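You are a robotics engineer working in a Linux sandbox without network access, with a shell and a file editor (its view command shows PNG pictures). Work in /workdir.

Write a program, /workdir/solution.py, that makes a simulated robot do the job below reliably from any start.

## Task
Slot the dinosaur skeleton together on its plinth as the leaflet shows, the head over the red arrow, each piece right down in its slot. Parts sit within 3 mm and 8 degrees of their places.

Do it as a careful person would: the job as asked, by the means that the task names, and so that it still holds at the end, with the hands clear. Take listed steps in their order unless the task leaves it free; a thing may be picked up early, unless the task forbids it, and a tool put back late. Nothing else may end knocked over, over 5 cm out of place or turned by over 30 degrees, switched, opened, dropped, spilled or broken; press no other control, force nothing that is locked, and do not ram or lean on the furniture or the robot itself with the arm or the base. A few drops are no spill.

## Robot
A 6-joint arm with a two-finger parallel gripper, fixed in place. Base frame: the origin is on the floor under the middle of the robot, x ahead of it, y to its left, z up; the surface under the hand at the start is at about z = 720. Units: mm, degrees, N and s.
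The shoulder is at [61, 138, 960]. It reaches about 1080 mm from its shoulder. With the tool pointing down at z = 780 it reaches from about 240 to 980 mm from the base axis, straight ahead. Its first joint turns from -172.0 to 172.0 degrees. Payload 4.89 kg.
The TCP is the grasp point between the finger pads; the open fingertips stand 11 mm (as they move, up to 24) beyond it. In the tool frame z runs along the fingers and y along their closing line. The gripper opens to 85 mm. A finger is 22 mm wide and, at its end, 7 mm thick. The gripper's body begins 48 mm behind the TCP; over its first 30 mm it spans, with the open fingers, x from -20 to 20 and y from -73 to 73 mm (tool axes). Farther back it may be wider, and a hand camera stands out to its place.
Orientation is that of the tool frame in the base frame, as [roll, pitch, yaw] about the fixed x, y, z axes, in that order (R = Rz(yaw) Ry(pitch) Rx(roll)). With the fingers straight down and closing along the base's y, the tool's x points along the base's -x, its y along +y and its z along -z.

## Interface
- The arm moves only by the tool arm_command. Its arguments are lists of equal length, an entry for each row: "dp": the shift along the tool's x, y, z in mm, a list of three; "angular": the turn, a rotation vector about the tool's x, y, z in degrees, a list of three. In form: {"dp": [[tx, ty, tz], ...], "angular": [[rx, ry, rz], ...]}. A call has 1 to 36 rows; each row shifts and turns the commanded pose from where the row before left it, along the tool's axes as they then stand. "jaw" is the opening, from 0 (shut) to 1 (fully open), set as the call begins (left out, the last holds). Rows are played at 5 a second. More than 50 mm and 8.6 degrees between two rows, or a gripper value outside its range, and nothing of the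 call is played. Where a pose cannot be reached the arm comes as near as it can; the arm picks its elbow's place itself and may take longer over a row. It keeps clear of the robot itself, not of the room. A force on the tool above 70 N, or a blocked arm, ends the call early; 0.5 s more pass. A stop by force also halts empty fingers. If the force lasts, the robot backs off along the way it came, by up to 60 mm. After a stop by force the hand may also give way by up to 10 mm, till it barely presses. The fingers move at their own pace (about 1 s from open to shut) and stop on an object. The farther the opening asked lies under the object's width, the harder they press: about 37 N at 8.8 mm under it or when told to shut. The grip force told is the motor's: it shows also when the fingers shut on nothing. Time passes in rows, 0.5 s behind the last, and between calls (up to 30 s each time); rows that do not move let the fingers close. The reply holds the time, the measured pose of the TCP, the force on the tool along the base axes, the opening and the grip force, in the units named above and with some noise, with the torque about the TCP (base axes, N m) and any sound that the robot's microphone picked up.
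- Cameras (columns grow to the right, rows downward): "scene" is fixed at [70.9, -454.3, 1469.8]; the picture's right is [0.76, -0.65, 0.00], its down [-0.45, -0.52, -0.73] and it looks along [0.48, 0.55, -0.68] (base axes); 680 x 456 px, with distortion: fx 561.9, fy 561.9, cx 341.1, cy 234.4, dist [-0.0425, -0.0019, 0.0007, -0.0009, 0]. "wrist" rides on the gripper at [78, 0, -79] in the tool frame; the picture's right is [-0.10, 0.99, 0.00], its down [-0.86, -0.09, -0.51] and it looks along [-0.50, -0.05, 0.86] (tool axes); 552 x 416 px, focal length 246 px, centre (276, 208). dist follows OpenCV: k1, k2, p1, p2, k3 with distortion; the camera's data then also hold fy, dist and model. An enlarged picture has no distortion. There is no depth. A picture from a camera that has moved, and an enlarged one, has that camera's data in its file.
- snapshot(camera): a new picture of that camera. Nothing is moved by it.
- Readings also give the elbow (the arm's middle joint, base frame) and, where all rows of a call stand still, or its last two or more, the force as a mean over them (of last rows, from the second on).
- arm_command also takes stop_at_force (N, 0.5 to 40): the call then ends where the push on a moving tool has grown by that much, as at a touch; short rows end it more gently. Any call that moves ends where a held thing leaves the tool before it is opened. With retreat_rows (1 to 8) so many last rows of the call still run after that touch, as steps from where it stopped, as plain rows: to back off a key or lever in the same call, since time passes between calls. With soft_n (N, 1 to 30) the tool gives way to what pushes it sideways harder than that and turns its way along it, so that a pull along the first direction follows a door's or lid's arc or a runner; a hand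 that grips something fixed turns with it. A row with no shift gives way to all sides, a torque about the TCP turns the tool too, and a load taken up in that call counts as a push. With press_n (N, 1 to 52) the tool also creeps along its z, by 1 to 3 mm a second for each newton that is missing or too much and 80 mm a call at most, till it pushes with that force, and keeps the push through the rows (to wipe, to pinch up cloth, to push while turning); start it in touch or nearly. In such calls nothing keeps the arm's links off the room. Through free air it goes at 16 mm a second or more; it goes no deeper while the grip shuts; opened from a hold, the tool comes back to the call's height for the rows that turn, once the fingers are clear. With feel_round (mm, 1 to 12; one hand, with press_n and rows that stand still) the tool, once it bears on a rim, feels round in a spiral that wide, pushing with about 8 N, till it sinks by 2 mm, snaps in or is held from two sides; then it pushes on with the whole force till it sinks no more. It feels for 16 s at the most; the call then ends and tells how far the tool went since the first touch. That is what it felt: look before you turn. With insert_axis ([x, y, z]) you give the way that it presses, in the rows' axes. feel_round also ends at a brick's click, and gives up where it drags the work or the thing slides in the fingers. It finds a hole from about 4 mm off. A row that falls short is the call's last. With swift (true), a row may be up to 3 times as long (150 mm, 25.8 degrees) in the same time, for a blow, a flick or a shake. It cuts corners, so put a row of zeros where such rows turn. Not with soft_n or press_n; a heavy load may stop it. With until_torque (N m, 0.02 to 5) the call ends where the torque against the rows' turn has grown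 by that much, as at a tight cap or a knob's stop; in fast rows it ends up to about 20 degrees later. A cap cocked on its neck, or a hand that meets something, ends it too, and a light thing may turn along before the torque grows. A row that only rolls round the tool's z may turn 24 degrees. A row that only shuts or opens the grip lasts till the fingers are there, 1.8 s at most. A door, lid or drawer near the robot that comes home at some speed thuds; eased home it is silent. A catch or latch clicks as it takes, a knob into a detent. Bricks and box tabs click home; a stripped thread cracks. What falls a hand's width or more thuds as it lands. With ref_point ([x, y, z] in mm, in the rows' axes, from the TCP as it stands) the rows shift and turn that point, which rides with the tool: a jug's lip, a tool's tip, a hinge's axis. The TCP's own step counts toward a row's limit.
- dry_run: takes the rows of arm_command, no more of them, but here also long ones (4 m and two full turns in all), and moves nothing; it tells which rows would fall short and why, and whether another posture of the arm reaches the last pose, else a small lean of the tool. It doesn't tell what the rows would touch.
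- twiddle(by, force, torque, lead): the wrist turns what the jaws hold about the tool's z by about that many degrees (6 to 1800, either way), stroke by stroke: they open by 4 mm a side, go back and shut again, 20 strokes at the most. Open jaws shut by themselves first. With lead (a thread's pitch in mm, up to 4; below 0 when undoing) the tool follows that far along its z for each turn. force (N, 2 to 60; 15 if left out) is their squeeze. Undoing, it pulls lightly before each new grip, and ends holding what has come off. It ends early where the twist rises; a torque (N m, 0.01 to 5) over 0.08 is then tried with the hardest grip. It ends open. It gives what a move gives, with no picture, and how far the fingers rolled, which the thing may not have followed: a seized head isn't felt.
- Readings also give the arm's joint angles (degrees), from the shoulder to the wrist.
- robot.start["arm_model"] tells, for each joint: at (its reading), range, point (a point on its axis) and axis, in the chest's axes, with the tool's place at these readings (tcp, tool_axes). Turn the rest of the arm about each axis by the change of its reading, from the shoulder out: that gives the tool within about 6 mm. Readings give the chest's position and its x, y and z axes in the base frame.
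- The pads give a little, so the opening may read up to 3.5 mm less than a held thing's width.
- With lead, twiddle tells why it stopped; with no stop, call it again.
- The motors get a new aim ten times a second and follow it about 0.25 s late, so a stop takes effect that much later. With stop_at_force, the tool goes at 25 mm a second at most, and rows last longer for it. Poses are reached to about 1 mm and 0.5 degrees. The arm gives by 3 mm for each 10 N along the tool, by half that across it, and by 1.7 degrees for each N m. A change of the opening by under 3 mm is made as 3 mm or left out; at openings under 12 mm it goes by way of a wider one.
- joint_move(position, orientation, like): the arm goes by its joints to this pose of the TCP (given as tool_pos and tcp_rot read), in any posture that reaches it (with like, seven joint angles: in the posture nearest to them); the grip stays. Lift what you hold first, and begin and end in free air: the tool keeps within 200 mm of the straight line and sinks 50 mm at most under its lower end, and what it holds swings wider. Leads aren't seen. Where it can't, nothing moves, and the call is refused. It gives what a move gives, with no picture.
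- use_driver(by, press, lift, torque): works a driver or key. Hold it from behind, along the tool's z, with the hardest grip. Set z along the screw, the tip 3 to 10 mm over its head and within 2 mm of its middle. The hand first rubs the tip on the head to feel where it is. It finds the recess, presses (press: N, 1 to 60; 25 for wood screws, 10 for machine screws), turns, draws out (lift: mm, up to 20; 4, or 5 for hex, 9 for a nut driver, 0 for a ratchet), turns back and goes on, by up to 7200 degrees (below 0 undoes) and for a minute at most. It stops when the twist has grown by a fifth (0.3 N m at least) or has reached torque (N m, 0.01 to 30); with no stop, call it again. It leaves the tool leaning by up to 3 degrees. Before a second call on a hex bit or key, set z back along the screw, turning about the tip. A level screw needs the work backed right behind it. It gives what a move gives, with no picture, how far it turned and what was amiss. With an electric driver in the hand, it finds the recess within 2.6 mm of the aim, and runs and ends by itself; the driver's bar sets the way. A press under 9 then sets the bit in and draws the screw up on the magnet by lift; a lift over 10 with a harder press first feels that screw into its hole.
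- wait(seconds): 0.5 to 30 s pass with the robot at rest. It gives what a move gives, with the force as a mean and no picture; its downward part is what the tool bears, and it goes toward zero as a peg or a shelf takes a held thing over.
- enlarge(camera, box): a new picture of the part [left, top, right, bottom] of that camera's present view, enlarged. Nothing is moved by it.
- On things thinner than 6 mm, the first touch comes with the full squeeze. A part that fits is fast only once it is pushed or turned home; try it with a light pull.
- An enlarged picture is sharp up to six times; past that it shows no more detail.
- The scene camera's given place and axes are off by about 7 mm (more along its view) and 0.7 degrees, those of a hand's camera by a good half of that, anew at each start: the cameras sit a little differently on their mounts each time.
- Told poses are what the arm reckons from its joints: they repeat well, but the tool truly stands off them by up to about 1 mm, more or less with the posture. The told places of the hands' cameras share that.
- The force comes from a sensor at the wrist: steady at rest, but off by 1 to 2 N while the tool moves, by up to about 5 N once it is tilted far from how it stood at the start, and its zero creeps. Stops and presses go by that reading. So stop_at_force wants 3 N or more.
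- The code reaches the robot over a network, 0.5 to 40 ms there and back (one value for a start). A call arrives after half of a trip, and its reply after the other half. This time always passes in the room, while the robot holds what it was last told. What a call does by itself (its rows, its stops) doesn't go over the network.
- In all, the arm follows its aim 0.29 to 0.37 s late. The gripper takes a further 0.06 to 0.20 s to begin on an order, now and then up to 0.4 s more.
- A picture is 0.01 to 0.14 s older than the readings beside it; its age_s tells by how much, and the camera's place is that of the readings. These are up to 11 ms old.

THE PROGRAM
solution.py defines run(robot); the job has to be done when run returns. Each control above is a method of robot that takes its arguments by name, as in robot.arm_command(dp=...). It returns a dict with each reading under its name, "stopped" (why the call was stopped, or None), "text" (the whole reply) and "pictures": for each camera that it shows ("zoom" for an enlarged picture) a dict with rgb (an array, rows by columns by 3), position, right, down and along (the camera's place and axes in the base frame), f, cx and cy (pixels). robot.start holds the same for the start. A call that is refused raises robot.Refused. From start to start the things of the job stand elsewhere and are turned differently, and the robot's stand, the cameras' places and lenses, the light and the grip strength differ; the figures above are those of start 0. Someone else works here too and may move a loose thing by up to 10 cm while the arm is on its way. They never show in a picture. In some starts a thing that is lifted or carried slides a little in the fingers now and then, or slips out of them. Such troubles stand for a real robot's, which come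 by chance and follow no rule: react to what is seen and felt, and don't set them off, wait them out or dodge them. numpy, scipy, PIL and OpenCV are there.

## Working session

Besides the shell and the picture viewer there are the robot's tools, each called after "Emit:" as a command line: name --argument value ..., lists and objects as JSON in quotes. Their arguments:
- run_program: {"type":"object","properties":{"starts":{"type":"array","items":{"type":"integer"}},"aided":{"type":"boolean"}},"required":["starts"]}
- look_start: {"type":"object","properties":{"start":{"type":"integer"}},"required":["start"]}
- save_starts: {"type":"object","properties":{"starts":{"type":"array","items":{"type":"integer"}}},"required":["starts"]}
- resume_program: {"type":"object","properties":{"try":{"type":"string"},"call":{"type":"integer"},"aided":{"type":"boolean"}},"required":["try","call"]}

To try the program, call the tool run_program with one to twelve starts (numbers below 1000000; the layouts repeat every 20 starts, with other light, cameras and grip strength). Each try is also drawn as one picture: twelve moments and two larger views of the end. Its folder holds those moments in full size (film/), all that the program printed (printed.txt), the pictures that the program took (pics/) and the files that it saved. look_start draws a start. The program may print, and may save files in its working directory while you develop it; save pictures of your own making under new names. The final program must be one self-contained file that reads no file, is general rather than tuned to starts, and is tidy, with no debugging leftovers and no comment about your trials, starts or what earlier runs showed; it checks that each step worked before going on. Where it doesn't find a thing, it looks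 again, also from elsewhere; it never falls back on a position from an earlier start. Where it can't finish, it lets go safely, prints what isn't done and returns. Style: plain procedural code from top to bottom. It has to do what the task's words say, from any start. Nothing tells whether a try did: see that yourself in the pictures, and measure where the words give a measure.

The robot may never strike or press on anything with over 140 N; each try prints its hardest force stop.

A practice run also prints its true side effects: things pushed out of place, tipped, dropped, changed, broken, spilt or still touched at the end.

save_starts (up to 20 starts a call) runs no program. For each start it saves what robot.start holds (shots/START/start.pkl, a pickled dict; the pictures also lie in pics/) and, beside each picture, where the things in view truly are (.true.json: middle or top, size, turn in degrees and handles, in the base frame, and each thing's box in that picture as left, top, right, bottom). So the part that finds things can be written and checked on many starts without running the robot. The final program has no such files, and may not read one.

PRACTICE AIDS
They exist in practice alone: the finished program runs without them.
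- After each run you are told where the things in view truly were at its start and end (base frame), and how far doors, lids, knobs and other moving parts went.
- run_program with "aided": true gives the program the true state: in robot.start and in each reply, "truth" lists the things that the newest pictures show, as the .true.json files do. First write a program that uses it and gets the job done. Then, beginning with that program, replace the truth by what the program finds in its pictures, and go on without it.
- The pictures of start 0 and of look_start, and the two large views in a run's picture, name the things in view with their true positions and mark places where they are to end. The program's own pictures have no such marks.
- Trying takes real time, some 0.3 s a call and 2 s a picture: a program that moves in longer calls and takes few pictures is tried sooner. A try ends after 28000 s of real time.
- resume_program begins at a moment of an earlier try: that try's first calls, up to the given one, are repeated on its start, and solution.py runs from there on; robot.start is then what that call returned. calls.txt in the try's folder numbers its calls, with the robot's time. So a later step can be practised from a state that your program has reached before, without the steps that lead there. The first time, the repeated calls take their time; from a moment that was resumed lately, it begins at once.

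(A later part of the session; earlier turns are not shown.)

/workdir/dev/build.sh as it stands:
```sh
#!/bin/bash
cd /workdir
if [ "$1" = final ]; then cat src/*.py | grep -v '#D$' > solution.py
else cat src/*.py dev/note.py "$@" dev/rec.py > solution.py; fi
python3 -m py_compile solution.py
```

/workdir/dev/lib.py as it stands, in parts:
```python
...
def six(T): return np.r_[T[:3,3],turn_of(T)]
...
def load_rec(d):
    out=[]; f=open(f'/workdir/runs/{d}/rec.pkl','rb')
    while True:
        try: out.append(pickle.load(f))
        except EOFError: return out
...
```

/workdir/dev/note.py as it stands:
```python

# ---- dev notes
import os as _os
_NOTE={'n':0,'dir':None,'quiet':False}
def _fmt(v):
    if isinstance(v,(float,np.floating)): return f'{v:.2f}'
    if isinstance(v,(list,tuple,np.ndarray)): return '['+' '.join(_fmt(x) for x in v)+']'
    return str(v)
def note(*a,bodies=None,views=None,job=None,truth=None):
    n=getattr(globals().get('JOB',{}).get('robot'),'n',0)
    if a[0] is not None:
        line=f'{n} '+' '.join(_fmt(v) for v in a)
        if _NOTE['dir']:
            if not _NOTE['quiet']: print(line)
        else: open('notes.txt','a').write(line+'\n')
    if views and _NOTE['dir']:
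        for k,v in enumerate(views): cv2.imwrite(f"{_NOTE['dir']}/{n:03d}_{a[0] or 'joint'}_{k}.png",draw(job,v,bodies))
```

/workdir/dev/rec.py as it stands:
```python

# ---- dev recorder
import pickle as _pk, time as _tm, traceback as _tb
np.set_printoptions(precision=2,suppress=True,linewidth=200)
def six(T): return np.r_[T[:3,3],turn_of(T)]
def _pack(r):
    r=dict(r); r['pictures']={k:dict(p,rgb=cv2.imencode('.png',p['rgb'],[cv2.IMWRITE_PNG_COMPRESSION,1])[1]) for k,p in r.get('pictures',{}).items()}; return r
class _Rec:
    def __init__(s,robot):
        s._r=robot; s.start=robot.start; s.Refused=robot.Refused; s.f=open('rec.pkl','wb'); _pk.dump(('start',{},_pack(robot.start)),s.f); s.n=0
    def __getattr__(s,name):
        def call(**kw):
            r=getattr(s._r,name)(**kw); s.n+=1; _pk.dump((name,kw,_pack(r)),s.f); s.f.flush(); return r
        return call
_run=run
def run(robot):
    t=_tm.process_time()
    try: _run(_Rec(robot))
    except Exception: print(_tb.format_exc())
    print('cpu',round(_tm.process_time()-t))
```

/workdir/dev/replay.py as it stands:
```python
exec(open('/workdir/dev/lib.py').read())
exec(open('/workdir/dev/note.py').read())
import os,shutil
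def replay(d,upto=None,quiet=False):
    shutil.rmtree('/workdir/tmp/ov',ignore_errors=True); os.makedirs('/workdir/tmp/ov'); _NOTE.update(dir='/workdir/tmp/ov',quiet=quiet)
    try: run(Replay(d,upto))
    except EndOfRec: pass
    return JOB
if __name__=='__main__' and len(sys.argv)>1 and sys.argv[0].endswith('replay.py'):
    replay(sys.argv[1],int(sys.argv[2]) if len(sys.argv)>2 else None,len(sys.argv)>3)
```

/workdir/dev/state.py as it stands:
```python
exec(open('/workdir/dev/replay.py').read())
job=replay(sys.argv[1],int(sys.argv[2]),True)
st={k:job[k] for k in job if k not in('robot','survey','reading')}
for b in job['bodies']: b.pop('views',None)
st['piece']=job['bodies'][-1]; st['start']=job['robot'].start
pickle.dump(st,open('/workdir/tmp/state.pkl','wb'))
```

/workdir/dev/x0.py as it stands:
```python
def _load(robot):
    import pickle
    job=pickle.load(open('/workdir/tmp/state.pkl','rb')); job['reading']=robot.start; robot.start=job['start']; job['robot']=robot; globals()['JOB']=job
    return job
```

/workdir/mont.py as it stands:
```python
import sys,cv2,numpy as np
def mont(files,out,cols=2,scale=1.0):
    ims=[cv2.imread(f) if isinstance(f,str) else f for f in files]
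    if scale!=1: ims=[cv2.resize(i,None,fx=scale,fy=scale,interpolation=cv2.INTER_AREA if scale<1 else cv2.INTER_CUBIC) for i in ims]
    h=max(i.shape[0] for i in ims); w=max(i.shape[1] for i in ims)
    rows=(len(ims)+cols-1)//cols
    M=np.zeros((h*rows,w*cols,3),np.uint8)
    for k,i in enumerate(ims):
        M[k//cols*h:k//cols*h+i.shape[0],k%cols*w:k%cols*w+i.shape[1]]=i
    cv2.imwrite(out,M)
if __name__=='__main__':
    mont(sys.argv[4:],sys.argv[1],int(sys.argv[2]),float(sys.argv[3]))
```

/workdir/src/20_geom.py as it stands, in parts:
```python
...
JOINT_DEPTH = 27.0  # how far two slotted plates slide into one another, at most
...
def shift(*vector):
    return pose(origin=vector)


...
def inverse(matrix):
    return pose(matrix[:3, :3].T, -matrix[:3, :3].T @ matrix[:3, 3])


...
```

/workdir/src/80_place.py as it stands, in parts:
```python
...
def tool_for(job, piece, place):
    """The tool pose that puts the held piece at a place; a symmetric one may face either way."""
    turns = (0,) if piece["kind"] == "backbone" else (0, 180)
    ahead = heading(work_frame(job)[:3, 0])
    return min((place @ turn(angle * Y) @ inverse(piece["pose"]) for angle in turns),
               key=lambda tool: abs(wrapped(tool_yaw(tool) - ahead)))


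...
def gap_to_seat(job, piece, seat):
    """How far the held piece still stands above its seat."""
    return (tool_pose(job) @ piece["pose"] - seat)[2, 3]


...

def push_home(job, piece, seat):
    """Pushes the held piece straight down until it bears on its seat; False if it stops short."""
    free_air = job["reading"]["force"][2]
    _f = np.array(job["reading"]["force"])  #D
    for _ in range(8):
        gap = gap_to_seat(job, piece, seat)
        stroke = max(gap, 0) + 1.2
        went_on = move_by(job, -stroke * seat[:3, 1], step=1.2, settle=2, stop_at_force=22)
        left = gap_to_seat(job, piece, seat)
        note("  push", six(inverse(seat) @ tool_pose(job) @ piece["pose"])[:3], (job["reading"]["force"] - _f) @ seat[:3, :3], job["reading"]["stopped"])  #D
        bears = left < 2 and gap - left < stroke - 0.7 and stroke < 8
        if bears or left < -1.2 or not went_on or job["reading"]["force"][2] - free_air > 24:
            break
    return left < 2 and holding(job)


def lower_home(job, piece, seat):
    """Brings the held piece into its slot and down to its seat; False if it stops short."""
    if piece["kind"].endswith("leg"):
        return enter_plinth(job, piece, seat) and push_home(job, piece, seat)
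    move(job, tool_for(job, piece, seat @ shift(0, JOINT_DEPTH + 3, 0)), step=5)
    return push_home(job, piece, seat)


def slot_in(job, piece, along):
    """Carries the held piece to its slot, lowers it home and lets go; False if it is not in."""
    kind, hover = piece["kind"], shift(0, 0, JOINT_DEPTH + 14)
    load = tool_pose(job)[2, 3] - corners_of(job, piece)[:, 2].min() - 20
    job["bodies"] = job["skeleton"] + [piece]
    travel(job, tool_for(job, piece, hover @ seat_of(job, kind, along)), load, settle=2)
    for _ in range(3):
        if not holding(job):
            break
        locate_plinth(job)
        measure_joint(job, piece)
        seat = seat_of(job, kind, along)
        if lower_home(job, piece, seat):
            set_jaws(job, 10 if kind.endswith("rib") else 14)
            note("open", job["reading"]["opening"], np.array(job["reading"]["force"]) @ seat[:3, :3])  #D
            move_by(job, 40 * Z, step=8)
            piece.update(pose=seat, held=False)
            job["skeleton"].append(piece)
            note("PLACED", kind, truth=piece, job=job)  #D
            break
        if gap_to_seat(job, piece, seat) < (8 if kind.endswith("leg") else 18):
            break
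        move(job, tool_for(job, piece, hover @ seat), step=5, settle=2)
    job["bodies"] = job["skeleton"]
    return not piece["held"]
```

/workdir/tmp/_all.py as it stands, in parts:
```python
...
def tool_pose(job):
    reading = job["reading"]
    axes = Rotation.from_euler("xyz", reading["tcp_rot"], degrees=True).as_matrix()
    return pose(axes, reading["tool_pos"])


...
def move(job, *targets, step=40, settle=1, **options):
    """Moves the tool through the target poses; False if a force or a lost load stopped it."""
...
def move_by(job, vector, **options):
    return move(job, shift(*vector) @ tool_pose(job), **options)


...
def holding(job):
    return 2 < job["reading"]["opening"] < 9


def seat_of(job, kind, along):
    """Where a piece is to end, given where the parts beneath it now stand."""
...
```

Emit:
run_program --starts '[5]' --aided true

```text
start 5: the program ran to its end; ended at 163 s after 88 calls; force stops 0; side effects: dino spine is still touched; picture: runs/017_start5/film.png
truly, at the start (base frame, mm): hind leg piece middle [564.0, 99.0, 782.0], turned 87.0 degrees; foreleg piece middle [541.0, -311.0, 782.0], turned 87.0 degrees; backbone middle [713.0, -65.0, 758.0], turned 98.0 degrees; small rib middle [570.0, 200.0, 762.0], turned 87.0 degrees; medium rib middle [538.0, -379.0, 768.0], turned 87.0 degrees; large rib middle [568.0, 166.0, 773.0], turned 87.0 degrees; large rib middle [511.0, -450.0, 772.0], turned 93.0 degrees; medium rib middle [574.0, 267.0, 768.0], turned 87.0 degrees; small rib middle [543.0, -278.0, 762.0], turned 87.0 degrees; tail bone middle [566.0, 133.0, 748.0], turned 87.0 degrees; tail bone middle [572.0, 234.0, 748.0], turned 87.0 degrees; tail bone middle [536.0, -413.0, 748.0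], turned 87.0 degrees; neck frill middle [676.0, -394.0, 763.0], turned 87.0 degrees; horn piece middle [538.0, -345.0, 755.0], turned 87.0 degrees; dinosaur plinth middle [603.0, -92.0, 734.0], turned -93.0 degrees; black work board middle [598.0, -92.0, 728.0], turned -93.0 degrees
truly, at the end (base frame, mm): hind leg piece middle [608.0, -14.0, 785.0], turned 87.0 degrees; foreleg piece middle [599.0, -172.0, 785.0], turned 87.0 degrees; backbone middle [604.0, -89.0, 837.0], turned -93.0 degrees; small rib middle [570.0, 200.0, 762.0], turned 87.0 degrees; medium rib middle [538.0, -379.0, 768.0], turned 87.0 degrees; large rib middle [568.0, 166.0, 773.0], turned 87.0 degrees; medium rib middle [574.0, 267.0, 768.0], turned 87.0 degrees; tail bone middle [566.0, 133.0, 748.0], turned 87.0 degrees; tail bone middle [572.0, 234.0, 748.0], turned 87.0 degrees; tail bone middle [536.0, -413.0, 748.0], turned 87.0 degrees; horn piece middle [538.0, -345.0, 755.0], turned 87.0 degrees; dinosaur plinth middle [604.0, -92.0, 734.0], turned -93.0 degrees; black work board middle [598.0, -92.0, 728.0], turned -93.0 degrees; leaflet middle [912.0, -165.0, 848.0], turned -81.0 degrees; grey work board middle [598.0, -92.0, 536.0], turned -93.0 degrees
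Not done: backbone
cpu 24
```

```bash
cd /workdir && d=$(ls -d runs/* | tail -1); tail -n +22 $d/notes.txt | cut -c1-110
```

```text
71 open 14.10 [-0.10 0.80 0.01]
72 PLACED hind leg
76 inspect backbone 0.77 0.92 [712.83 -60.22 754.97 64.95 75.32 75.53]
78 pregrasp 0.97 [712.83 -60.24 754.97 64.96 75.33 75.55]
80 grip 6.10 43.00 [0.20 -0.10 0.90] [0.37 0.11 0.42 0.00 -0.10 0.35]
84 plinth [0.95 0.91] [0.46 -0.08 -0.02 -0.00 0.00 -0.04]
86 joint backbone [0.87 0.70] [0.44 -0.55 -0.19 0.18 0.27 -0.11]
86 joint foreleg [0.87 0.96] [-0.01 -0.11 -0.19 0.09 -0.05 -0.09]
86 joint hind leg [0.79 0.89] [0.28 -0.03 0.13 0.11 0.01 -0.03]
88   push [0.81 8.35 -0.43] [-1.44 1.70 -0.62] stopped in row 27: the force on the tool changed by as much as 
```

```bash
cd /workdir && python3 - <<'EOF'
exec(open('/workdir/dev/lib.py').read())
r=load_rec('017_start5')
for k in (87,88): print({a:(b if a not in('dp','angular') else (len(b),b[0])) for a,b in r[k][1].items()}); print(r[k][2]['text'][:260])
EOF
head -21 runs/017_start5/notes.txt | grep -v -e inspect -e pregr -e joint -e plinth | cut -c1-100
python3 dev/state.py 017_start5 87
cat > dev/x1.py <<'EOF'
def run(robot):
    job=_load(robot)
    piece=job['piece']
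    seat=seat_of(job,'backbone',0)
    def t():
        note("  ", six(inverse(seat) @ tool_pose(job) @ piece["pose"]), np.array(job["reading"]["force"]) @ seat[:3, :3],np.array(job["reading"]["wrist_torque"]) @ seat[:3, :3],job["reading"]["stopped"],[l for l in job['reading']['text'].split('\n') if 'sound' in l or 'click' in l])
    move_by(job,-18*Z,step=1.2,settle=0); t()
    for k in range(16):
        move_by(job,-1.2*Z,settle=0); t()
        if job['reading']['force'][2]>25: break
EOF
dev/build.sh dev/x0.py dev/x1.py
```

```text
{'dp': (3, [-0.4571864855740131, 0.067310775492615, 4.917633457287025]), 'angular': (3, [-0.14016759474408733, 0.10216572530244956, 0.10995832197600716])}
time_s: 157.4
tool_pos: [603.6, -107.8, 887.9]
tcp_rot: [179.7, -0.1, -93.2]
force: [-0.3, -0.1, 0.2]
wrist_torque: [0.04, -0.04, 0.05]
opening: 6.1
gripper_force: 42.9
joint angles: [-25.1, 17.2, 0.0, 109.8, 126.7, 90.2, -112.0]
elbow: [176.8, -47.3, 1366.1]

{'dp': (29, [-0.0020237129933917686, -0.006071105075079686, 1.159485063170905]), 'angular': (29, [0.0, 0.0, 0.0]), 'stop_at_force': 22}
time_s: 163.4
tool_pos: [603.5, -108.4, 866.3]
tcp_rot: [179.6, -0.7, -93.3]
force: [0.4, 1.3, 1.9]
wrist_torque: [-0.25, -0.06, 0.0]
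opening: 6.1
gripper_force: 42.9
joint angles: [-24.9, 19.2, 0.0, 111.0, 130.0, 90.8, -111.7]
elbow: [190.2, -53.0, 1361.2]
jo
32 scale 1.03 True [603.67 -92.43 734.79 0.02 -0.13 -93.08]
40 grip 6.10 42.60 [-0.20 -0.40 0.50] [-0.31 0.16 -0.26 0.20 -0.30 0.04]
47    [-0.02 1.82 -1.06 9.80 0.23 -0.09] [-0.47 1.20 0.53] None
48    [-0.33 -4.40 0.02 -0.20 -0.13 0.12] [-0.45 3.20 2.63] None
49   push [-0.21 0.48 0.25] [-0.57 3.80 -1.47] None
50   push [-0.28 0.28 0.12] [-1.44 7.30 -0.91] None
51 open 14.10 [-0.08 0.70 0.41]
52 PLACED foreleg
60 grip 6.10 43.10 [-0.30 -0.30 0.80] [0.02 0.14 0.19 0.20 0.40 -0.04]
67    [-0.26 1.43 -2.14 9.96 -0.22 0.20] [-0.38 1.20 0.42] None
68    [-0.74 -3.00 -0.27 0.06 -0.09 -0.11] [-0.57 4.00 0.44] None
69   push [-0.61 0.58 -0.37] [-1.73 5.60 -0.70] None
70   push [-0.61 0.58 -0.37] [-2.64 9.51 -0.95] None
```

Emit:
resume_program --try "017_start5" --call 87

```text
start 5: the program ran to its end; ended at 175 s after 17 calls; force stops 0; side effects: dino spine is still touched; picture: runs/018_start5/film.png
truly, at the start (base frame, mm): hind leg piece middle [564.0, 99.0, 782.0], turned 87.0 degrees; foreleg piece middle [541.0, -311.0, 782.0], turned 87.0 degrees; backbone middle [713.0, -65.0, 758.0], turned 98.0 degrees; small rib middle [570.0, 200.0, 762.0], turned 87.0 degrees; medium rib middle [538.0, -379.0, 768.0], turned 87.0 degrees; large rib middle [568.0, 166.0, 773.0], turned 87.0 degrees; large rib middle [511.0, -450.0, 772.0], turned 93.0 degrees; medium rib middle [574.0, 267.0, 768.0], turned 87.0 degrees; small rib middle [543.0, -278.0, 762.0], turned 87.0 degrees; tail bone middle [566.0, 133.0, 748.0], turned 87.0 degrees; tail bone middle [572.0, 234.0, 748.0], turned 87.0 degrees; tail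 bone middle [536.0, -413.0, 748.0], turned 87.0 degrees; neck frill middle [676.0, -394.0, 763.0], turned 87.0 degrees; horn piece middle [538.0, -345.0, 755.0], turned 87.0 degrees; dinosaur plinth middle [603.0, -92.0, 734.0], turned -93.0 degrees; black work board middle [598.0, -92.0, 728.0], turned -93.0 degrees
truly, at the end (base frame, mm): hind leg piece middle [608.0, -13.0, 785.0], turned 87.0 degrees; foreleg piece middle [599.0, -172.0, 785.0], turned 87.0 degrees; backbone middle [604.0, -88.0, 829.0], turned -93.0 degrees; small rib middle [570.0, 200.0, 762.0], turned 87.0 degrees; large rib middle [568.0, 166.0, 773.0], turned 87.0 degrees; medium rib middle [574.0, 267.0, 768.0], turned 87.0 degrees; tail bone middle [566.0, 133.0, 748.0], turned 87.0 degrees; tail bone middle [572.0, 234.0, 748.0], turned 87.0 degrees; neck frill middle [676.0, -394.0, 763.0], turned 87.0 degrees; dinosaur plinth middle [604.0, -92.0, 734.0], turned -93.0 degrees; black work board middle [598.0, -92.0, 728.0], turned -93.0 degrees; leaflet middle [912.0, -165.0, 848.0], turned -81.0 degrees; grey work board middle [598.0, -92.0, 536.0], turned -93.0 degrees
cpu 0
```

```bash
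cd /workdir && d=$(ls -d runs/* | tail -1); cat $d/notes.txt | cut -c1-330
```

```text
1    [-0.40 13.41 0.17 -0.22 0.32 0.10] [-1.30 2.60 -0.03] [-0.08 0.04 -0.06] None []
2    [-0.16 11.73 -0.03 -0.12 0.22 -0.00] [0.66 1.60 -0.74] [-0.07 0.03 -0.06] None []
3    [0.36 11.31 -0.37 -0.12 0.22 -0.30] [1.61 5.20 0.11] [-0.08 0.04 -0.19] None []
4    [0.60 11.04 -0.39 -0.12 0.22 -0.40] [1.32 5.40 0.33] [-0.05 0.06 -0.28] None []
5    [1.01 10.70 -0.21 -0.12 0.22 -0.60] [3.49 8.20 1.51] [-0.08 0.07 -0.38] None []
6    [0.90 10.70 -0.31 -0.12 0.22 -0.60] [4.02 9.90 2.08] [-0.06 0.06 -0.42] None []
7    [1.35 9.32 -0.24 -0.12 0.22 -0.70] [3.59 10.10 1.50] [-0.04 0.05 -0.41] None []
8    [1.34 8.82 -0.34 -0.12 0.22 -0.70] [0.99 3.80 -0.25] [0.02 0.01 0.02] None []
9    [0.57 4.56 -0.33 -0.02 0.22 -0.10] [2.76 4.70 -0.85] [-0.06 0.02 -0.17] None []
10    [1.02 2.23 -0.40 -0.12 0.22 -0.00] [2.81 4.40 0.05] [-0.11 0.04 -0.10] None []
11    [0.87 1.06 -0.29 -0.12 0.22 -0.10] [2.32 3.10 0.27] [-0.02 0.03 -0.14] None []
12    [0.29 0.51 -0.15 -0.12 0.22 0.10] [2.43 4.90 0.47] [-0.04 0.03 -0.01] None []
13    [0.45 0.38 -0.16 -0.12 0.22 0.20] [0.44 6.00 0.68] [-0.02 0.03 0.06] None []
14    [0.70 0.15 -0.12 -0.22 0.22 0.30] [0.36 8.10 1.08] [-0.06 0.04 0.08] None []
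15    [1.12 -0.35 -0.18 -0.12 0.22 0.70] [-0.51 10.60 1.73] [0.01 0.05 0.31] None []
16    [1.02 -0.65 -0.23 -0.02 0.22 0.70] [0.63 12.30 0.57] [-0.01 0.04 0.29] None []
17    [0.97 -0.63 -0.23 -0.02 0.22 0.60] [0.67 15.20 1.17] [-0.06 0.05 0.26] None []
```

```bash
cd /workdir && python3 - <<'EOF'
s=open('src/80_place.py').read()
a=s.index('def push_home'); b=s.index('def slot_in')
s=s[:a]+'''def enter_joint(job, piece, seat):
    """Lowers the held piece halfway into its joint; False if it meets the rim instead."""
    move(job, tool_for(job, piece, seat @ shift(0, JOINT_DEPTH + 3, 0)), step=5)
    move(job, tool_for(job, piece, seat @ shift(0, 13, 0)), step=1.5, stop_at_force=12)
    note("  enter", six(inverse(seat) @ tool_pose(job) @ piece["pose"])[:3], np.array(job["reading"]["force"]) @ seat[:3, :3], job["reading"]["stopped"])  #D
    return gap_to_seat(job, piece, seat) < 18


def push_home(job, piece, seat):
    """Pushes the held piece down its tight slot in short strokes, until it bears on its seat."""
    start = job["reading"]["force"][2]
    for _ in range(16):
        gap, before = gap_to_seat(job, piece, seat), job["reading"]["force"][2]
        move_by(job, -np.clip(gap, 1.2, 2.5) * seat[:3, 1])
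        left, push = gap_to_seat(job, piece, seat), job["reading"]["force"][2]
        note("  push", six(inverse(seat) @ tool_pose(job) @ piece["pose"])[:3], np.array(job["reading"]["force"]) @ seat[:3, :3], job["reading"]["stopped"])  #D
        bears = left < 1.5 and gap - left < 0.4 and push > before + 1.5
        if bears or left < -1.5 or push - start > 25 or not holding(job):
            break


'''+s[b:]
s=s.replace('''        if lower_home(job, piece, seat):
''','''        if (enter_plinth if kind.endswith("leg") else enter_joint)(job, piece, seat):
            push_home(job, piece, seat)
''')
s=s.replace('''        if gap_to_seat(job, piece, seat) < (8 if kind.endswith("leg") else 18):
            break
''','')
open('src/80_place.py','w').write(s)
EOF
dev/build.sh
```

```text
(no output)
```

Emit:
run_program --starts '[5]' --aided true

```text
start 5: the program ran to its end; ended at 545 s after 367 calls; force stops 0; side effects: none; picture: runs/019_start5/film.png
truly, at the start (base frame, mm): hind leg piece middle [564.0, 99.0, 782.0], turned 87.0 degrees; foreleg piece middle [541.0, -311.0, 782.0], turned 87.0 degrees; backbone middle [713.0, -65.0, 758.0], turned 98.0 degrees; small rib middle [570.0, 200.0, 762.0], turned 87.0 degrees; medium rib middle [538.0, -379.0, 768.0], turned 87.0 degrees; large rib middle [568.0, 166.0, 773.0], turned 87.0 degrees; large rib middle [511.0, -450.0, 772.0], turned 93.0 degrees; medium rib middle [574.0, 267.0, 768.0], turned 87.0 degrees; small rib middle [543.0, -278.0, 762.0], turned 87.0 degrees; tail bone middle [566.0, 133.0, 748.0], turned 87.0 degrees; tail bone middle [572.0, 234.0, 748.0], turned 87.0 degrees; tail bone middle [536.0, -413.0, 748.0], turned 87.0 degrees; neck frill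 middle [676.0, -394.0, 763.0], turned 87.0 degrees; horn piece middle [538.0, -345.0, 755.0], turned 87.0 degrees; dinosaur plinth middle [603.0, -92.0, 734.0], turned -93.0 degrees; black work board middle [598.0, -92.0, 728.0], turned -93.0 degrees
truly, at the end (base frame, mm): hind leg piece middle [609.0, -14.0, 785.0], turned 87.0 degrees; foreleg piece middle [600.0, -172.0, 785.0], turned 87.0 degrees; backbone middle [604.0, -89.0, 835.0], turned -93.0 degrees; small rib middle [607.0, -38.0, 841.0], turned 87.0 degrees; medium rib middle [602.0, -126.0, 845.0], turned 88.0 degrees; large rib middle [604.0, -105.0, 840.0], turned 87.0 degrees; large rib middle [605.0, -82.0, 839.0], turned 87.0 degrees; medium rib middle [606.0, -60.0, 841.0], turned 87.0 degrees; small rib middle [601.0, -147.0, 848.0], turned 87.0 degrees; tail bone middle [610.0, 14.0, 837.0], turned 87.0 degrees; tail bone middle [572.0, 234.0, 748.0], turned 87.0 degrees; tail bone middle [612.0, 39.0, 830.0], turned 87.0 degrees; neck frill middle [676.0, -394.0, 763.0], turned 87.0 degrees; horn piece middle [538.0, -345.0, 755.0], turned 87.0 degrees; dinosaur plinth middle [604.0, -92.0, 734.0], turned -93.0 degrees; black work board middle [599.0, -92.0, 728.0], turned -93.0 degrees
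Not done: tail bone
cpu 57
```

```bash
cd /workdir && d=$(ls -d runs/* | tail -1); tail -n +30 $d/notes.txt | cut -c1-80 | sed 's/ None//'
```

```text
79 open 14.10 [0.62 1.00 0.37]
80 PLACED hind leg
84 inspect backbone 0.76 0.90 [712.93 -60.15 754.78 64.94 75.31 75.50]
86 pregrasp 0.97 [712.81 -60.21 755.02 64.94 75.27 75.59]
88 grip 6.10 42.60 [0.40 -0.30 0.70] [0.28 -0.68 -0.05 0.00 0.10 -0.25]
92 plinth [0.97 0.91] [0.23 -0.17 0.22 -0.00 0.00 -0.05]
94 joint backbone [0.86 0.71] [0.60 -0.70 -0.12 0.34 0.05 0.27]
94 joint foreleg [0.87 0.91] [-0.01 -0.05 -0.18 0.06 -0.08 -0.08]
94 joint hind leg [0.80 0.91] [0.31 -0.04 0.11 -0.22 -0.01 -0.04]
96   enter [0.12 13.30 0.27] [2.31 2.90 -1.73]
97   push [0.17 11.67 0.38] [1.80 3.80 -0.10]
98   push [0.14 8.12 0.16] [0.53 2.50 -1.23]
99   push [-0.22 5.57 0.60] [1.40 3.20 -1.78]
100   push [-1.08 2.70 0.50] [-2.06 2.10 -0.99]
101   push [-1.18 2.05 0.59] [-2.98 4.80 -1.44]
102   push [0.34 -0.41 0.38] [-1.78 4.70 0.50]
103   push [0.79 -0.64 0.26] [-1.07 6.80 0.66]
104 open 14.10 [-0.22 0.50 -0.39]
105 PLACED backbone
109 inspect large rib 0.85 0.69 [512.98 -449.93 726.67 6.16 -126.53 -126.70]
111 pregrasp 0.88 [513.03 -449.98 726.67 6.22 -126.63 -126.66]
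113 grip 6.10 42.60 [0.30 -0.60 1.20] [-0.06 -0.02 0.03 0.30 -0.20 0.07]
117 plinth [0.96 0.96] [-0.18 0.13 -0.12 0.00 -0.00 0.00]
119 joint large rib [0.72 0.83] [0.38 0.31 -0.26 0.23 0.25 0.04]
119 joint backbone [0.88 0.95] [0.45 -0.04 0.36 -0.61 0.16 -0.00]
121   enter [-0.67 13.66 0.46] [1.16 3.21 -0.16]
122   push [-0.69 11.35 0.05] [1.81 3.62 0.80]
123   push [-0.74 9.46 0.06] [1.04 5.21 -0.16]
124   push [-1.03 6.15 -0.37] [1.67 4.12 -1.69]
125   push [-1.00 3.85 -0.40] [1.11 3.31 -1.16]
126   push [-0.96 0.75 -0.40] [1.02 3.21 -0.86]
127   push [-0.87 0.45 -0.33] [0.55 3.71 -0.23]
128   push [-0.96 0.15 -0.40] [-0.09 6.10 -0.50]
129 open 9.90 [-0.21 0.70 -0.09]
130 PLACED large rib
134 inspect large rib 0.68 0.67 [567.81 166.07 728.68 89.90 -2.55 -2.39]
136 pregrasp 0.75 [567.90 166.09 728.64 89.91 -2.64 -2.43]
138 grip 6.10 41.90 [0.20 -0.10 1.00] [0.34 0.60 -0.34 0.00 0.00 0.07]
142 plinth [0.97 0.96] [0.35 -0.19 -0.22 0.00 -0.00 -0.00]
144 joint large rib [0.82 0.75] [-0.15 -0.05 1.07 -0.41 0.30 0.02]
144 joint backbone [0.92 0.92] [-0.19 0.06 0.27 0.44 0.01 0.05]
146   enter [0.31 13.63 0.90] [-0.95 3.70 1.25]
147   push [0.17 11.93 0.83] [0.47 3.80 1.48]
148   push [0.42 9.53 0.79] [-1.28 5.70 0.77]
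149   push [0.60 6.33 0.23] [-0.02 3.70 -0.10]
150   push [0.28 3.63 -0.15] [0.09 3.90 0.10]
151   push [0.40 1.93 0.04] [-0.23 4.30 -0.29]
152   push [0.50 0.43 0.03] [-0.94 6.00 -0.45]
153   push [0.51 0.43 0.13] [-1.64 8.40 -0.21]
154 open 9.90 [-0.12 0.90 -0.29]
155 PLACED large rib
159 inspect medium rib 0.81 0.71 [573.55 267.17 728.20 90.14 -2.38 -2.45]
161 pregrasp 0.72 [573.64 267.14 728.07 90.05 -2.50 -2.37]
163 grip 6.10 42.90 [0.30 -0.20 1.30] [0.54 0.02 0.61 -0.20 0.10 0.10]
167 plinth [0.94 0.97] [-0.45 0.07 -0.02 0.00 -0.00 0.00]
169 joint medium rib [0.79 0.72] [-0.51 1.13 0.00 -0.03 0.25 0.19]
169 joint backbone [0.85 0.87] [-0.38 0.01 -0.41 -0.23 0.10 -0.11]
171   enter [-0.54 14.63 0.38] [-0.74 5.50 0.03]
172   push [-0.80 11.53 0.70] [-0.06 5.90 -0.41]
173   push [-0.59 10.13 0.69] [-0.60 8.10 -0.78]
174   push [-0.58 6.53 0.24] [-0.58 5.40 -0.78]
175   push [-0.67 4.33 0.21] [-0.78 5.39 -0.87]
176   push [-0.46 1.63 0.10] [-0.76 5.39 -0.37]
177   push [-0.46 0.73 -0.00] [-0.58 6.10 -0.68]
178   push [-0.46 0.63 -0.00] [-1.00 8.09 -0.86]
179 open 9.90 [0.49 1.00 -0.13]
180 PLACED medium rib
198 inspect medium rib 0.68 0.69 [538.10 -379.37 728.27 89.81 -2.53 -2.28]
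200 pregrasp 0.86 [537.99 -379.23 728.29 89.90 -2.56 -2.51]
202 grip 6.10 41.80 [0.10 0.20 0.80] [0.20 0.73 -0.57 0.10 0.20 -0.43]
206 plinth [0.96 0.96] [0.43 0.35 0.07 0.00 -0.00 -0.00]
208 joint medium rib [0.76 0.82] [-0.34 0.39 0.54 -0.37 0.29 0.15]
208 joint backbone [0.86 0.87] [-0.02 -0.09 -0.07 -0.14 -0.14 0.20]
210   enter [0.35 14.76 -0.82] [-0.90 4.29 -1.05]
211   push [0.35 12.57 -1.00] [-2.13 4.78 -1.48]
212   push [0.22 10.16 -1.03] [-0.95 4.39 -0.04]
213   push [0.45 9.37 -0.58] [-1.65 8.48 0.60]
214   push [0.31 5.16 0.08] [-1.52 4.29 0.39]
215   push [0.34 2.76 0.01] [-1.23 4.39 0.17]
216   push [0.36 0.16 0.01] [-1.27 5.09 -0.42]
217   push [0.37 0.06 0.11] [-1.91 7.98 -0.59]
218 open 9.90 [0.28 0.70 -0.21]
219 PLACED medium rib
223 inspect small rib 0.75 0.66 [570.40 199.85 727.77 89.97 -2.74 -2.30]
225 pregrasp 0.83 [570.42 199.81 727.73 89.94 -2.65 -2.23]
227 grip 6.10 42.40 [0.60 0.00 0.60] [0.49 0.62 -0.03 -0.10 -0.30 -0.01]
231 plinth [0.93 0.96] [-0.29 0.13 0.20 0.00 -0.00 0.01]
233 joint small rib [0.67 0.81] [-0.62 1.04 0.61 -0.26 0.22 -0.30]
233 joint backbone [0.89 0.86] [-0.05 -0.05 -0.15 0.04 0.08 -0.07]
235   enter [1.04 14.60 -0.25] [0.32 3.70 0.99]
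236   push [1.18 13.00 -0.31] [-1.27 7.09 -0.13]
237   push [0.73 12.10 -0.22] [-2.44 9.68 0.83]
238   push [0.29 7.30 -0.18] [-2.38 4.88 -0.68]
239   push [0.21 4.49 -0.37] [-1.73 4.19 0.19]
240   push [0.37 2.29 -0.28] [-1.58 4.39 -0.82]
241   push [0.25 0.19 -0.18] [-1.87 5.08 -0.50]
242   push [0.40 0.19 -0.08] [-2.21 7.68 -0.78]
243 open 9.90 [0.09 1.00 -0.10]
244 PLACED small rib
248 inspect small rib 0.71 0.68 [543.54 -277.99 728.09 3.31 125.77 125.42]
250 pregrasp 0.93 [543.58 -277.98 728.02 3.27 125.77 125.53]
252 grip 6.10 42.50 [0.20 -0.10 0.50] [0.18 0.26 -0.74 -0.30 0.20 0.00]
256 plinth [0.92 0.94] [0.32 0.13 -0.27 0.00 -0.00 -0.02]
258 joint small rib [0.58 0.75] [-0.12 0.07 -0.75 0.43 0.16 -0.30]
258 joint backbone [0.95 0.87] [0.03 0.00 -0.19 -0.12 -0.29 0.14]
260   enter [0.05 14.53 -0.39] [0.43 3.31 -0.62]
261   push [-0.14 12.02 -0.69] [0.86 3.21 -0.14]
262   push [-0.20 9.02 0.05] [-0.02 4.00 -1.29]
263   push [-0.17 6.62 0.53] [-0.10 3.40 0.72]
264   push [-0.00 4.42 0.52] [-0.32 3.20 0.33]
265   push [-0.20 2.12 0.68] [-0.21 3.20 0.42]
266   push [-0.29 0.02 0.47] [-0.03 2.90 0.01]
267   push [-0.14 -0.28 0.47] [-0.45 4.90 0.14]
268 open 9.90 [0.10 0.60 0.20]
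269 PLACED small rib
273 inspect tail bone 0.77 0.61 [566.93 132.40 727.39 89.82 -2.40 -2.63]
275 pregrasp 0.83 [567.06 132.38 727.18 90.04 -2.10 -2.63]
277 grip 6.10 41.80 [0.30 -0.10 0.80] [0.54 0.33 0.10 -0.10 0.20 0.09]
281 plinth [0.91 0.97] [-0.67 0.10 0.33 0.00 -0.00 0.00]
283 joint tail bone [0.62 0.75] [-0.57 0.98 0.22 -0.25 -0.02 0.41]
283 joint backbone [0.91 0.70] [0.04 0.05 0.22 0.24 0.12 -0.11]
285   enter [0.02 15.38 0.17] [-1.32 4.89 0.18]
286   push [0.35 12.28 0.34] [-1.44 4.79 -0.12]
287   push [0.16 9.98 0.25] [-0.94 4.69 -0.14]
288   push [0.34 9.28 0.04] [-1.20 8.89 -0.72]
289   push [0.27 4.68 -0.25] [-0.65 4.70 -0.36]
290   push [0.18 1.98 -0.36] [-0.65 4.80 -0.36]
291   push [0.48 0.58 -0.28] [-0.64 4.80 -0.06]
292   push [0.19 -0.52 -0.26] [-0.75 5.80 -0.25]
293   push [0.28 -0.62 -0.37] [-1.48 7.89 -0.41]
294 open 14.10 [0.11 0.60 0.20]
295 PLACED tail bone
313 inspect tail bone 0.68 0.63 [536.48 -412.89 727.59 89.76 -2.58 -2.66]
315 pregrasp 0.69 [536.61 -412.93 727.35 89.53 -2.86 -2.78]
317 grip 6.10 42.00 [0.50 0.10 0.80] [-0.30 0.12 -0.14 0.30 -0.30 0.11]
321 plinth [0.92 0.94] [0.02 -0.11 -0.07 0.00 0.00 -0.03]
323 joint tail bone [0.52 0.69] [-0.55 1.19 0.30 -0.23 -0.02 0.25]
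323 joint backbone [0.96 0.75] [1.09 -0.04 0.12 -0.30 -0.07 -0.06]
325   enter [0.90 15.10 -0.41] [-0.20 4.00 -0.89]
326   push [0.23 12.29 -0.47] [-0.48 3.80 -0.57]
327   push [0.94 9.90 -0.52] [0.01 4.50 -0.70]
328   push [0.75 8.80 -0.79] [-0.31 6.70 -2.29]
329   push [0.46 6.79 -0.97] [-0.04 7.60 -2.70]
330   push [0.63 5.89 -1.40] [-0.15 11.90 -3.70]
331   push [0.09 -0.50 -0.75] [0.49 4.41 -1.13]
332   push [0.36 -1.00 -1.17] [0.29 4.50 -1.02]
333   push [0.08 -2.00 -1.15] [-0.11 7.10 -2.20]
334 open 14.10 [0.20 1.00 0.29]
335 PLACED tail bone
353 inspect tail bone 0.61 0.46 [572.47 233.37 727.50 89.85 -2.40 -2.67]
```

```bash
cd /workdir && cat > dev/tr.py <<'EOF'
exec(open('/workdir/dev/lib.py').read())
r=load_rec(sys.argv[1]); last={}
for k,(n,kw,rep) in enumerate(r):
    t=rep.get('truth')
    if not t: continue
    for o in (t['things'] if isinstance(t,dict) else t):
        if any(w in o['name'] for w in sys.argv[2:]):
            v=(o['centre'],o['yaw'],o['tilt'],o['foot_top_z'])
            if last.get(o['name'])!=v: print(k,n,o['name'],*v)
            last[o['name']]=v
EOF
python3 dev/tr.py 019_start5 backbone foreleg; python3 mont.py tmp/m.png 2 1 runs/019_start5/pics/$(ls runs/019_start5/pics | grep zoom.png | awk -F_ '$1>=330' | head -0) 2>/dev/null; ls runs/019_start5/film
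```

```text
0 start foreleg piece [541.0, -311.0, 782.0] 87.0 0 [727.0, 837.0]
0 start backbone [713.0, -65.0, 758.0] 98.0 0 [724.0, 791.0]
40 arm_command foreleg piece [542.0, -311.0, 782.0] 87.0 0 [727.0, 837.0]
41 arm_command foreleg piece [530.0, -311.0, 812.0] 87.0 0 [758.0, 867.0]
42 arm_command foreleg piece [599.0, -171.0, 827.0] 87.0 1 [772.0, 882.0]
47 arm_command foreleg piece [599.0, -180.0, 798.0] 87.0 10 [744.0, 852.0]
48 arm_command foreleg piece [599.0, -171.0, 794.0] 87.0 0 [739.0, 849.0]
49 arm_command foreleg piece [599.0, -171.0, 792.0] 87.0 0 [737.0, 847.0]
50 arm_command foreleg piece [600.0, -171.0, 790.0] 87.0 0 [735.0, 845.0]
51 arm_command foreleg piece [599.0, -171.0, 788.0] 87.0 0 [733.0, 842.0]
52 arm_command foreleg piece [599.0, -171.0, 785.0] 87.0 0 [730.0, 840.0]
76 arm_command foreleg piece [600.0, -171.0, 785.0] 87.0 0 [730.0, 840.0]
88 arm_command backbone [713.0, -65.0, 758.0] 99.0 0 [724.0, 791.0]
89 arm_command backbone [726.0, -66.0, 787.0] 99.0 0 [754.0, 820.0]
90 arm_command backbone [604.0, -86.0, 871.0] -94.0 0 [837.0, 905.0]
95 arm_command backbone [604.0, -87.0, 860.0] -93.0 0 [826.0, 894.0]
96 arm_command foreleg piece [599.0, -171.0, 785.0] 87.0 0 [730.0, 840.0]
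96 arm_command backbone [604.0, -87.0, 843.0] -93.0 1 [808.0, 879.0]
97 arm_command backbone [604.0, -87.0, 841.0] -93.0 1 [806.0, 876.0]
98 arm_command backbone [604.0, -87.0, 838.0] -93.0 1 [802.0, 874.0]
99 arm_command foreleg piece [599.0, -171.0, 785.0] 87.0 1 [730.0, 840.0]
99 arm_command backbone [603.0, -86.0, 835.0] -93.0 1 [800.0, 871.0]
100 arm_command foreleg piece [599.0, -170.0, 785.0] 87.0 1 [730.0, 840.0]
100 arm_command backbone [604.0, -86.0, 833.0] -93.0 1 [797.0, 868.0]
101 arm_command backbone [604.0, -86.0, 832.0] -93.0 1 [796.0, 868.0]
102 arm_command foreleg piece [599.0, -171.0, 785.0] 87.0 1 [730.0, 840.0]
102 arm_command backbone [604.0, -87.0, 830.0] -93.0 1 [795.0, 864.0]
103 arm_command foreleg piece [599.0, -171.0, 785.0] 87.0 0 [730.0, 840.0]
103 arm_command backbone [604.0, -87.0, 829.0] -93.0 1 [796.0, 863.0]
124 arm_command backbone [603.0, -87.0, 829.0] -93.0 1 [796.0, 863.0]
128 arm_command backbone [603.0, -87.0, 829.0] -93.0 0 [796.0, 863.0]
146 arm_command backbone [604.0, -87.0, 829.0] -93.0 1 [796.0, 863.0]
171 arm_command backbone [604.0, -87.0, 829.0] -93.0 1 [796.0, 862.0]
212 arm_command foreleg piece [600.0, -171.0, 785.0] 87.0 0 [730.0, 840.0]
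237 arm_command backbone [605.0, -87.0, 829.0] -93.0 1 [796.0, 863.0]
238 arm_command backbone [605.0, -87.0, 829.0] -93.0 1 [796.0, 862.0]
260 arm_command backbone [605.0, -87.0, 829.0] -93.0 1 [796.0, 863.0]
268 arm_command foreleg piece [600.0, -171.0, 785.0] 87.0 1 [730.0, 840.0]
268 arm_command backbone [604.0, -87.0, 829.0] -93.0 1 [796.0, 862.0]
285 arm_command backbone [605.0, -86.0, 830.0] -93.0 1 [795.0, 864.0]
288 arm_command backbone [605.0, -86.0, 830.0] -93.0 1 [794.0, 865.0]
289 arm_command backbone [605.0, -87.0, 830.0] -93.0 1 [794.0, 866.0]
293 arm_command backbone [605.0, -87.0, 830.0] -93.0 1 [793.0, 867.0]
294 arm_command foreleg piece [600.0, -172.0, 785.0] 87.0 0 [730.0, 840.0]
294 arm_command backbone [604.0, -88.0, 829.0] -93.0 1 [796.0, 862.0]
325 arm_command backbone [605.0, -87.0, 830.0] -93.0 1 [795.0, 864.0]
326 arm_command backbone [604.0, -88.0, 830.0] -93.0 1 [795.0, 864.0]
327 arm_command backbone [605.0, -87.0, 830.0] -93.0 1 [794.0, 866.0]
328 arm_command backbone [605.0, -87.0, 831.0] -93.0 2 [792.0, 870.0]
329 arm_command backbone [605.0, -87.0, 833.0] -93.0 3 [788.0, 879.0]
330 arm_command backbone [605.0, -87.0, 835.0] -93.0 4 [785.0, 884.0]
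331 arm_command backbone [605.0, -87.0, 836.0] -93.0 5 [783.0, 889.0]
332 arm_command backbone [605.0, -87.0, 836.0] -93.0 6 [783.0, 890.0]
334 arm_command foreleg piece [600.0, -172.0, 785.0] 87.0 1 [730.0, 840.0]
334 arm_command backbone [604.0, -89.0, 835.0] -93.0 4 [786.0, 884.0]
00_0s.png
01_19s.png
02_50s.png
03_76s.png
04_99s.png
05_125s.png
06_169s.png
07_218s.png
08_276s.png
09_352s.png
10_440s.png
11_545s.png
```

View /workdir/runs/019_start5/film.png

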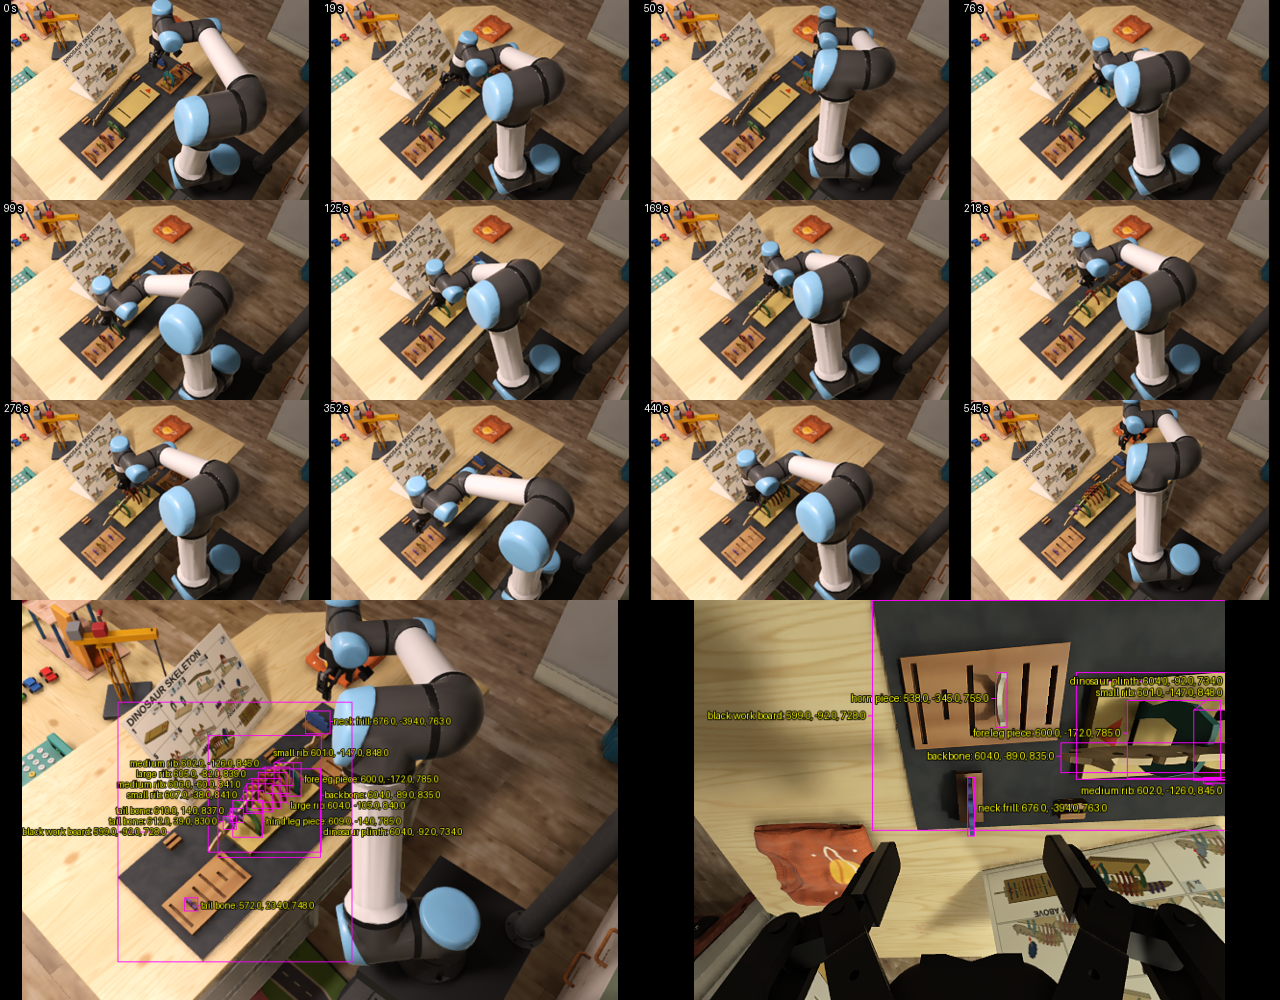

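```bash
cd /workdir && python3 dev/replay.py 019_start5 360 q && python3 mont.py tmp/m.png 3 1 tmp/ov/353_inspect_0.png tmp/ov/353_inspect_1.png tmp/ov/315_pre*.png tmp/ov/323_joint_0.png tmp/ov/323_joint_1.png tmp/ov/321_plinth_0.png
```

```text
(no output)
```

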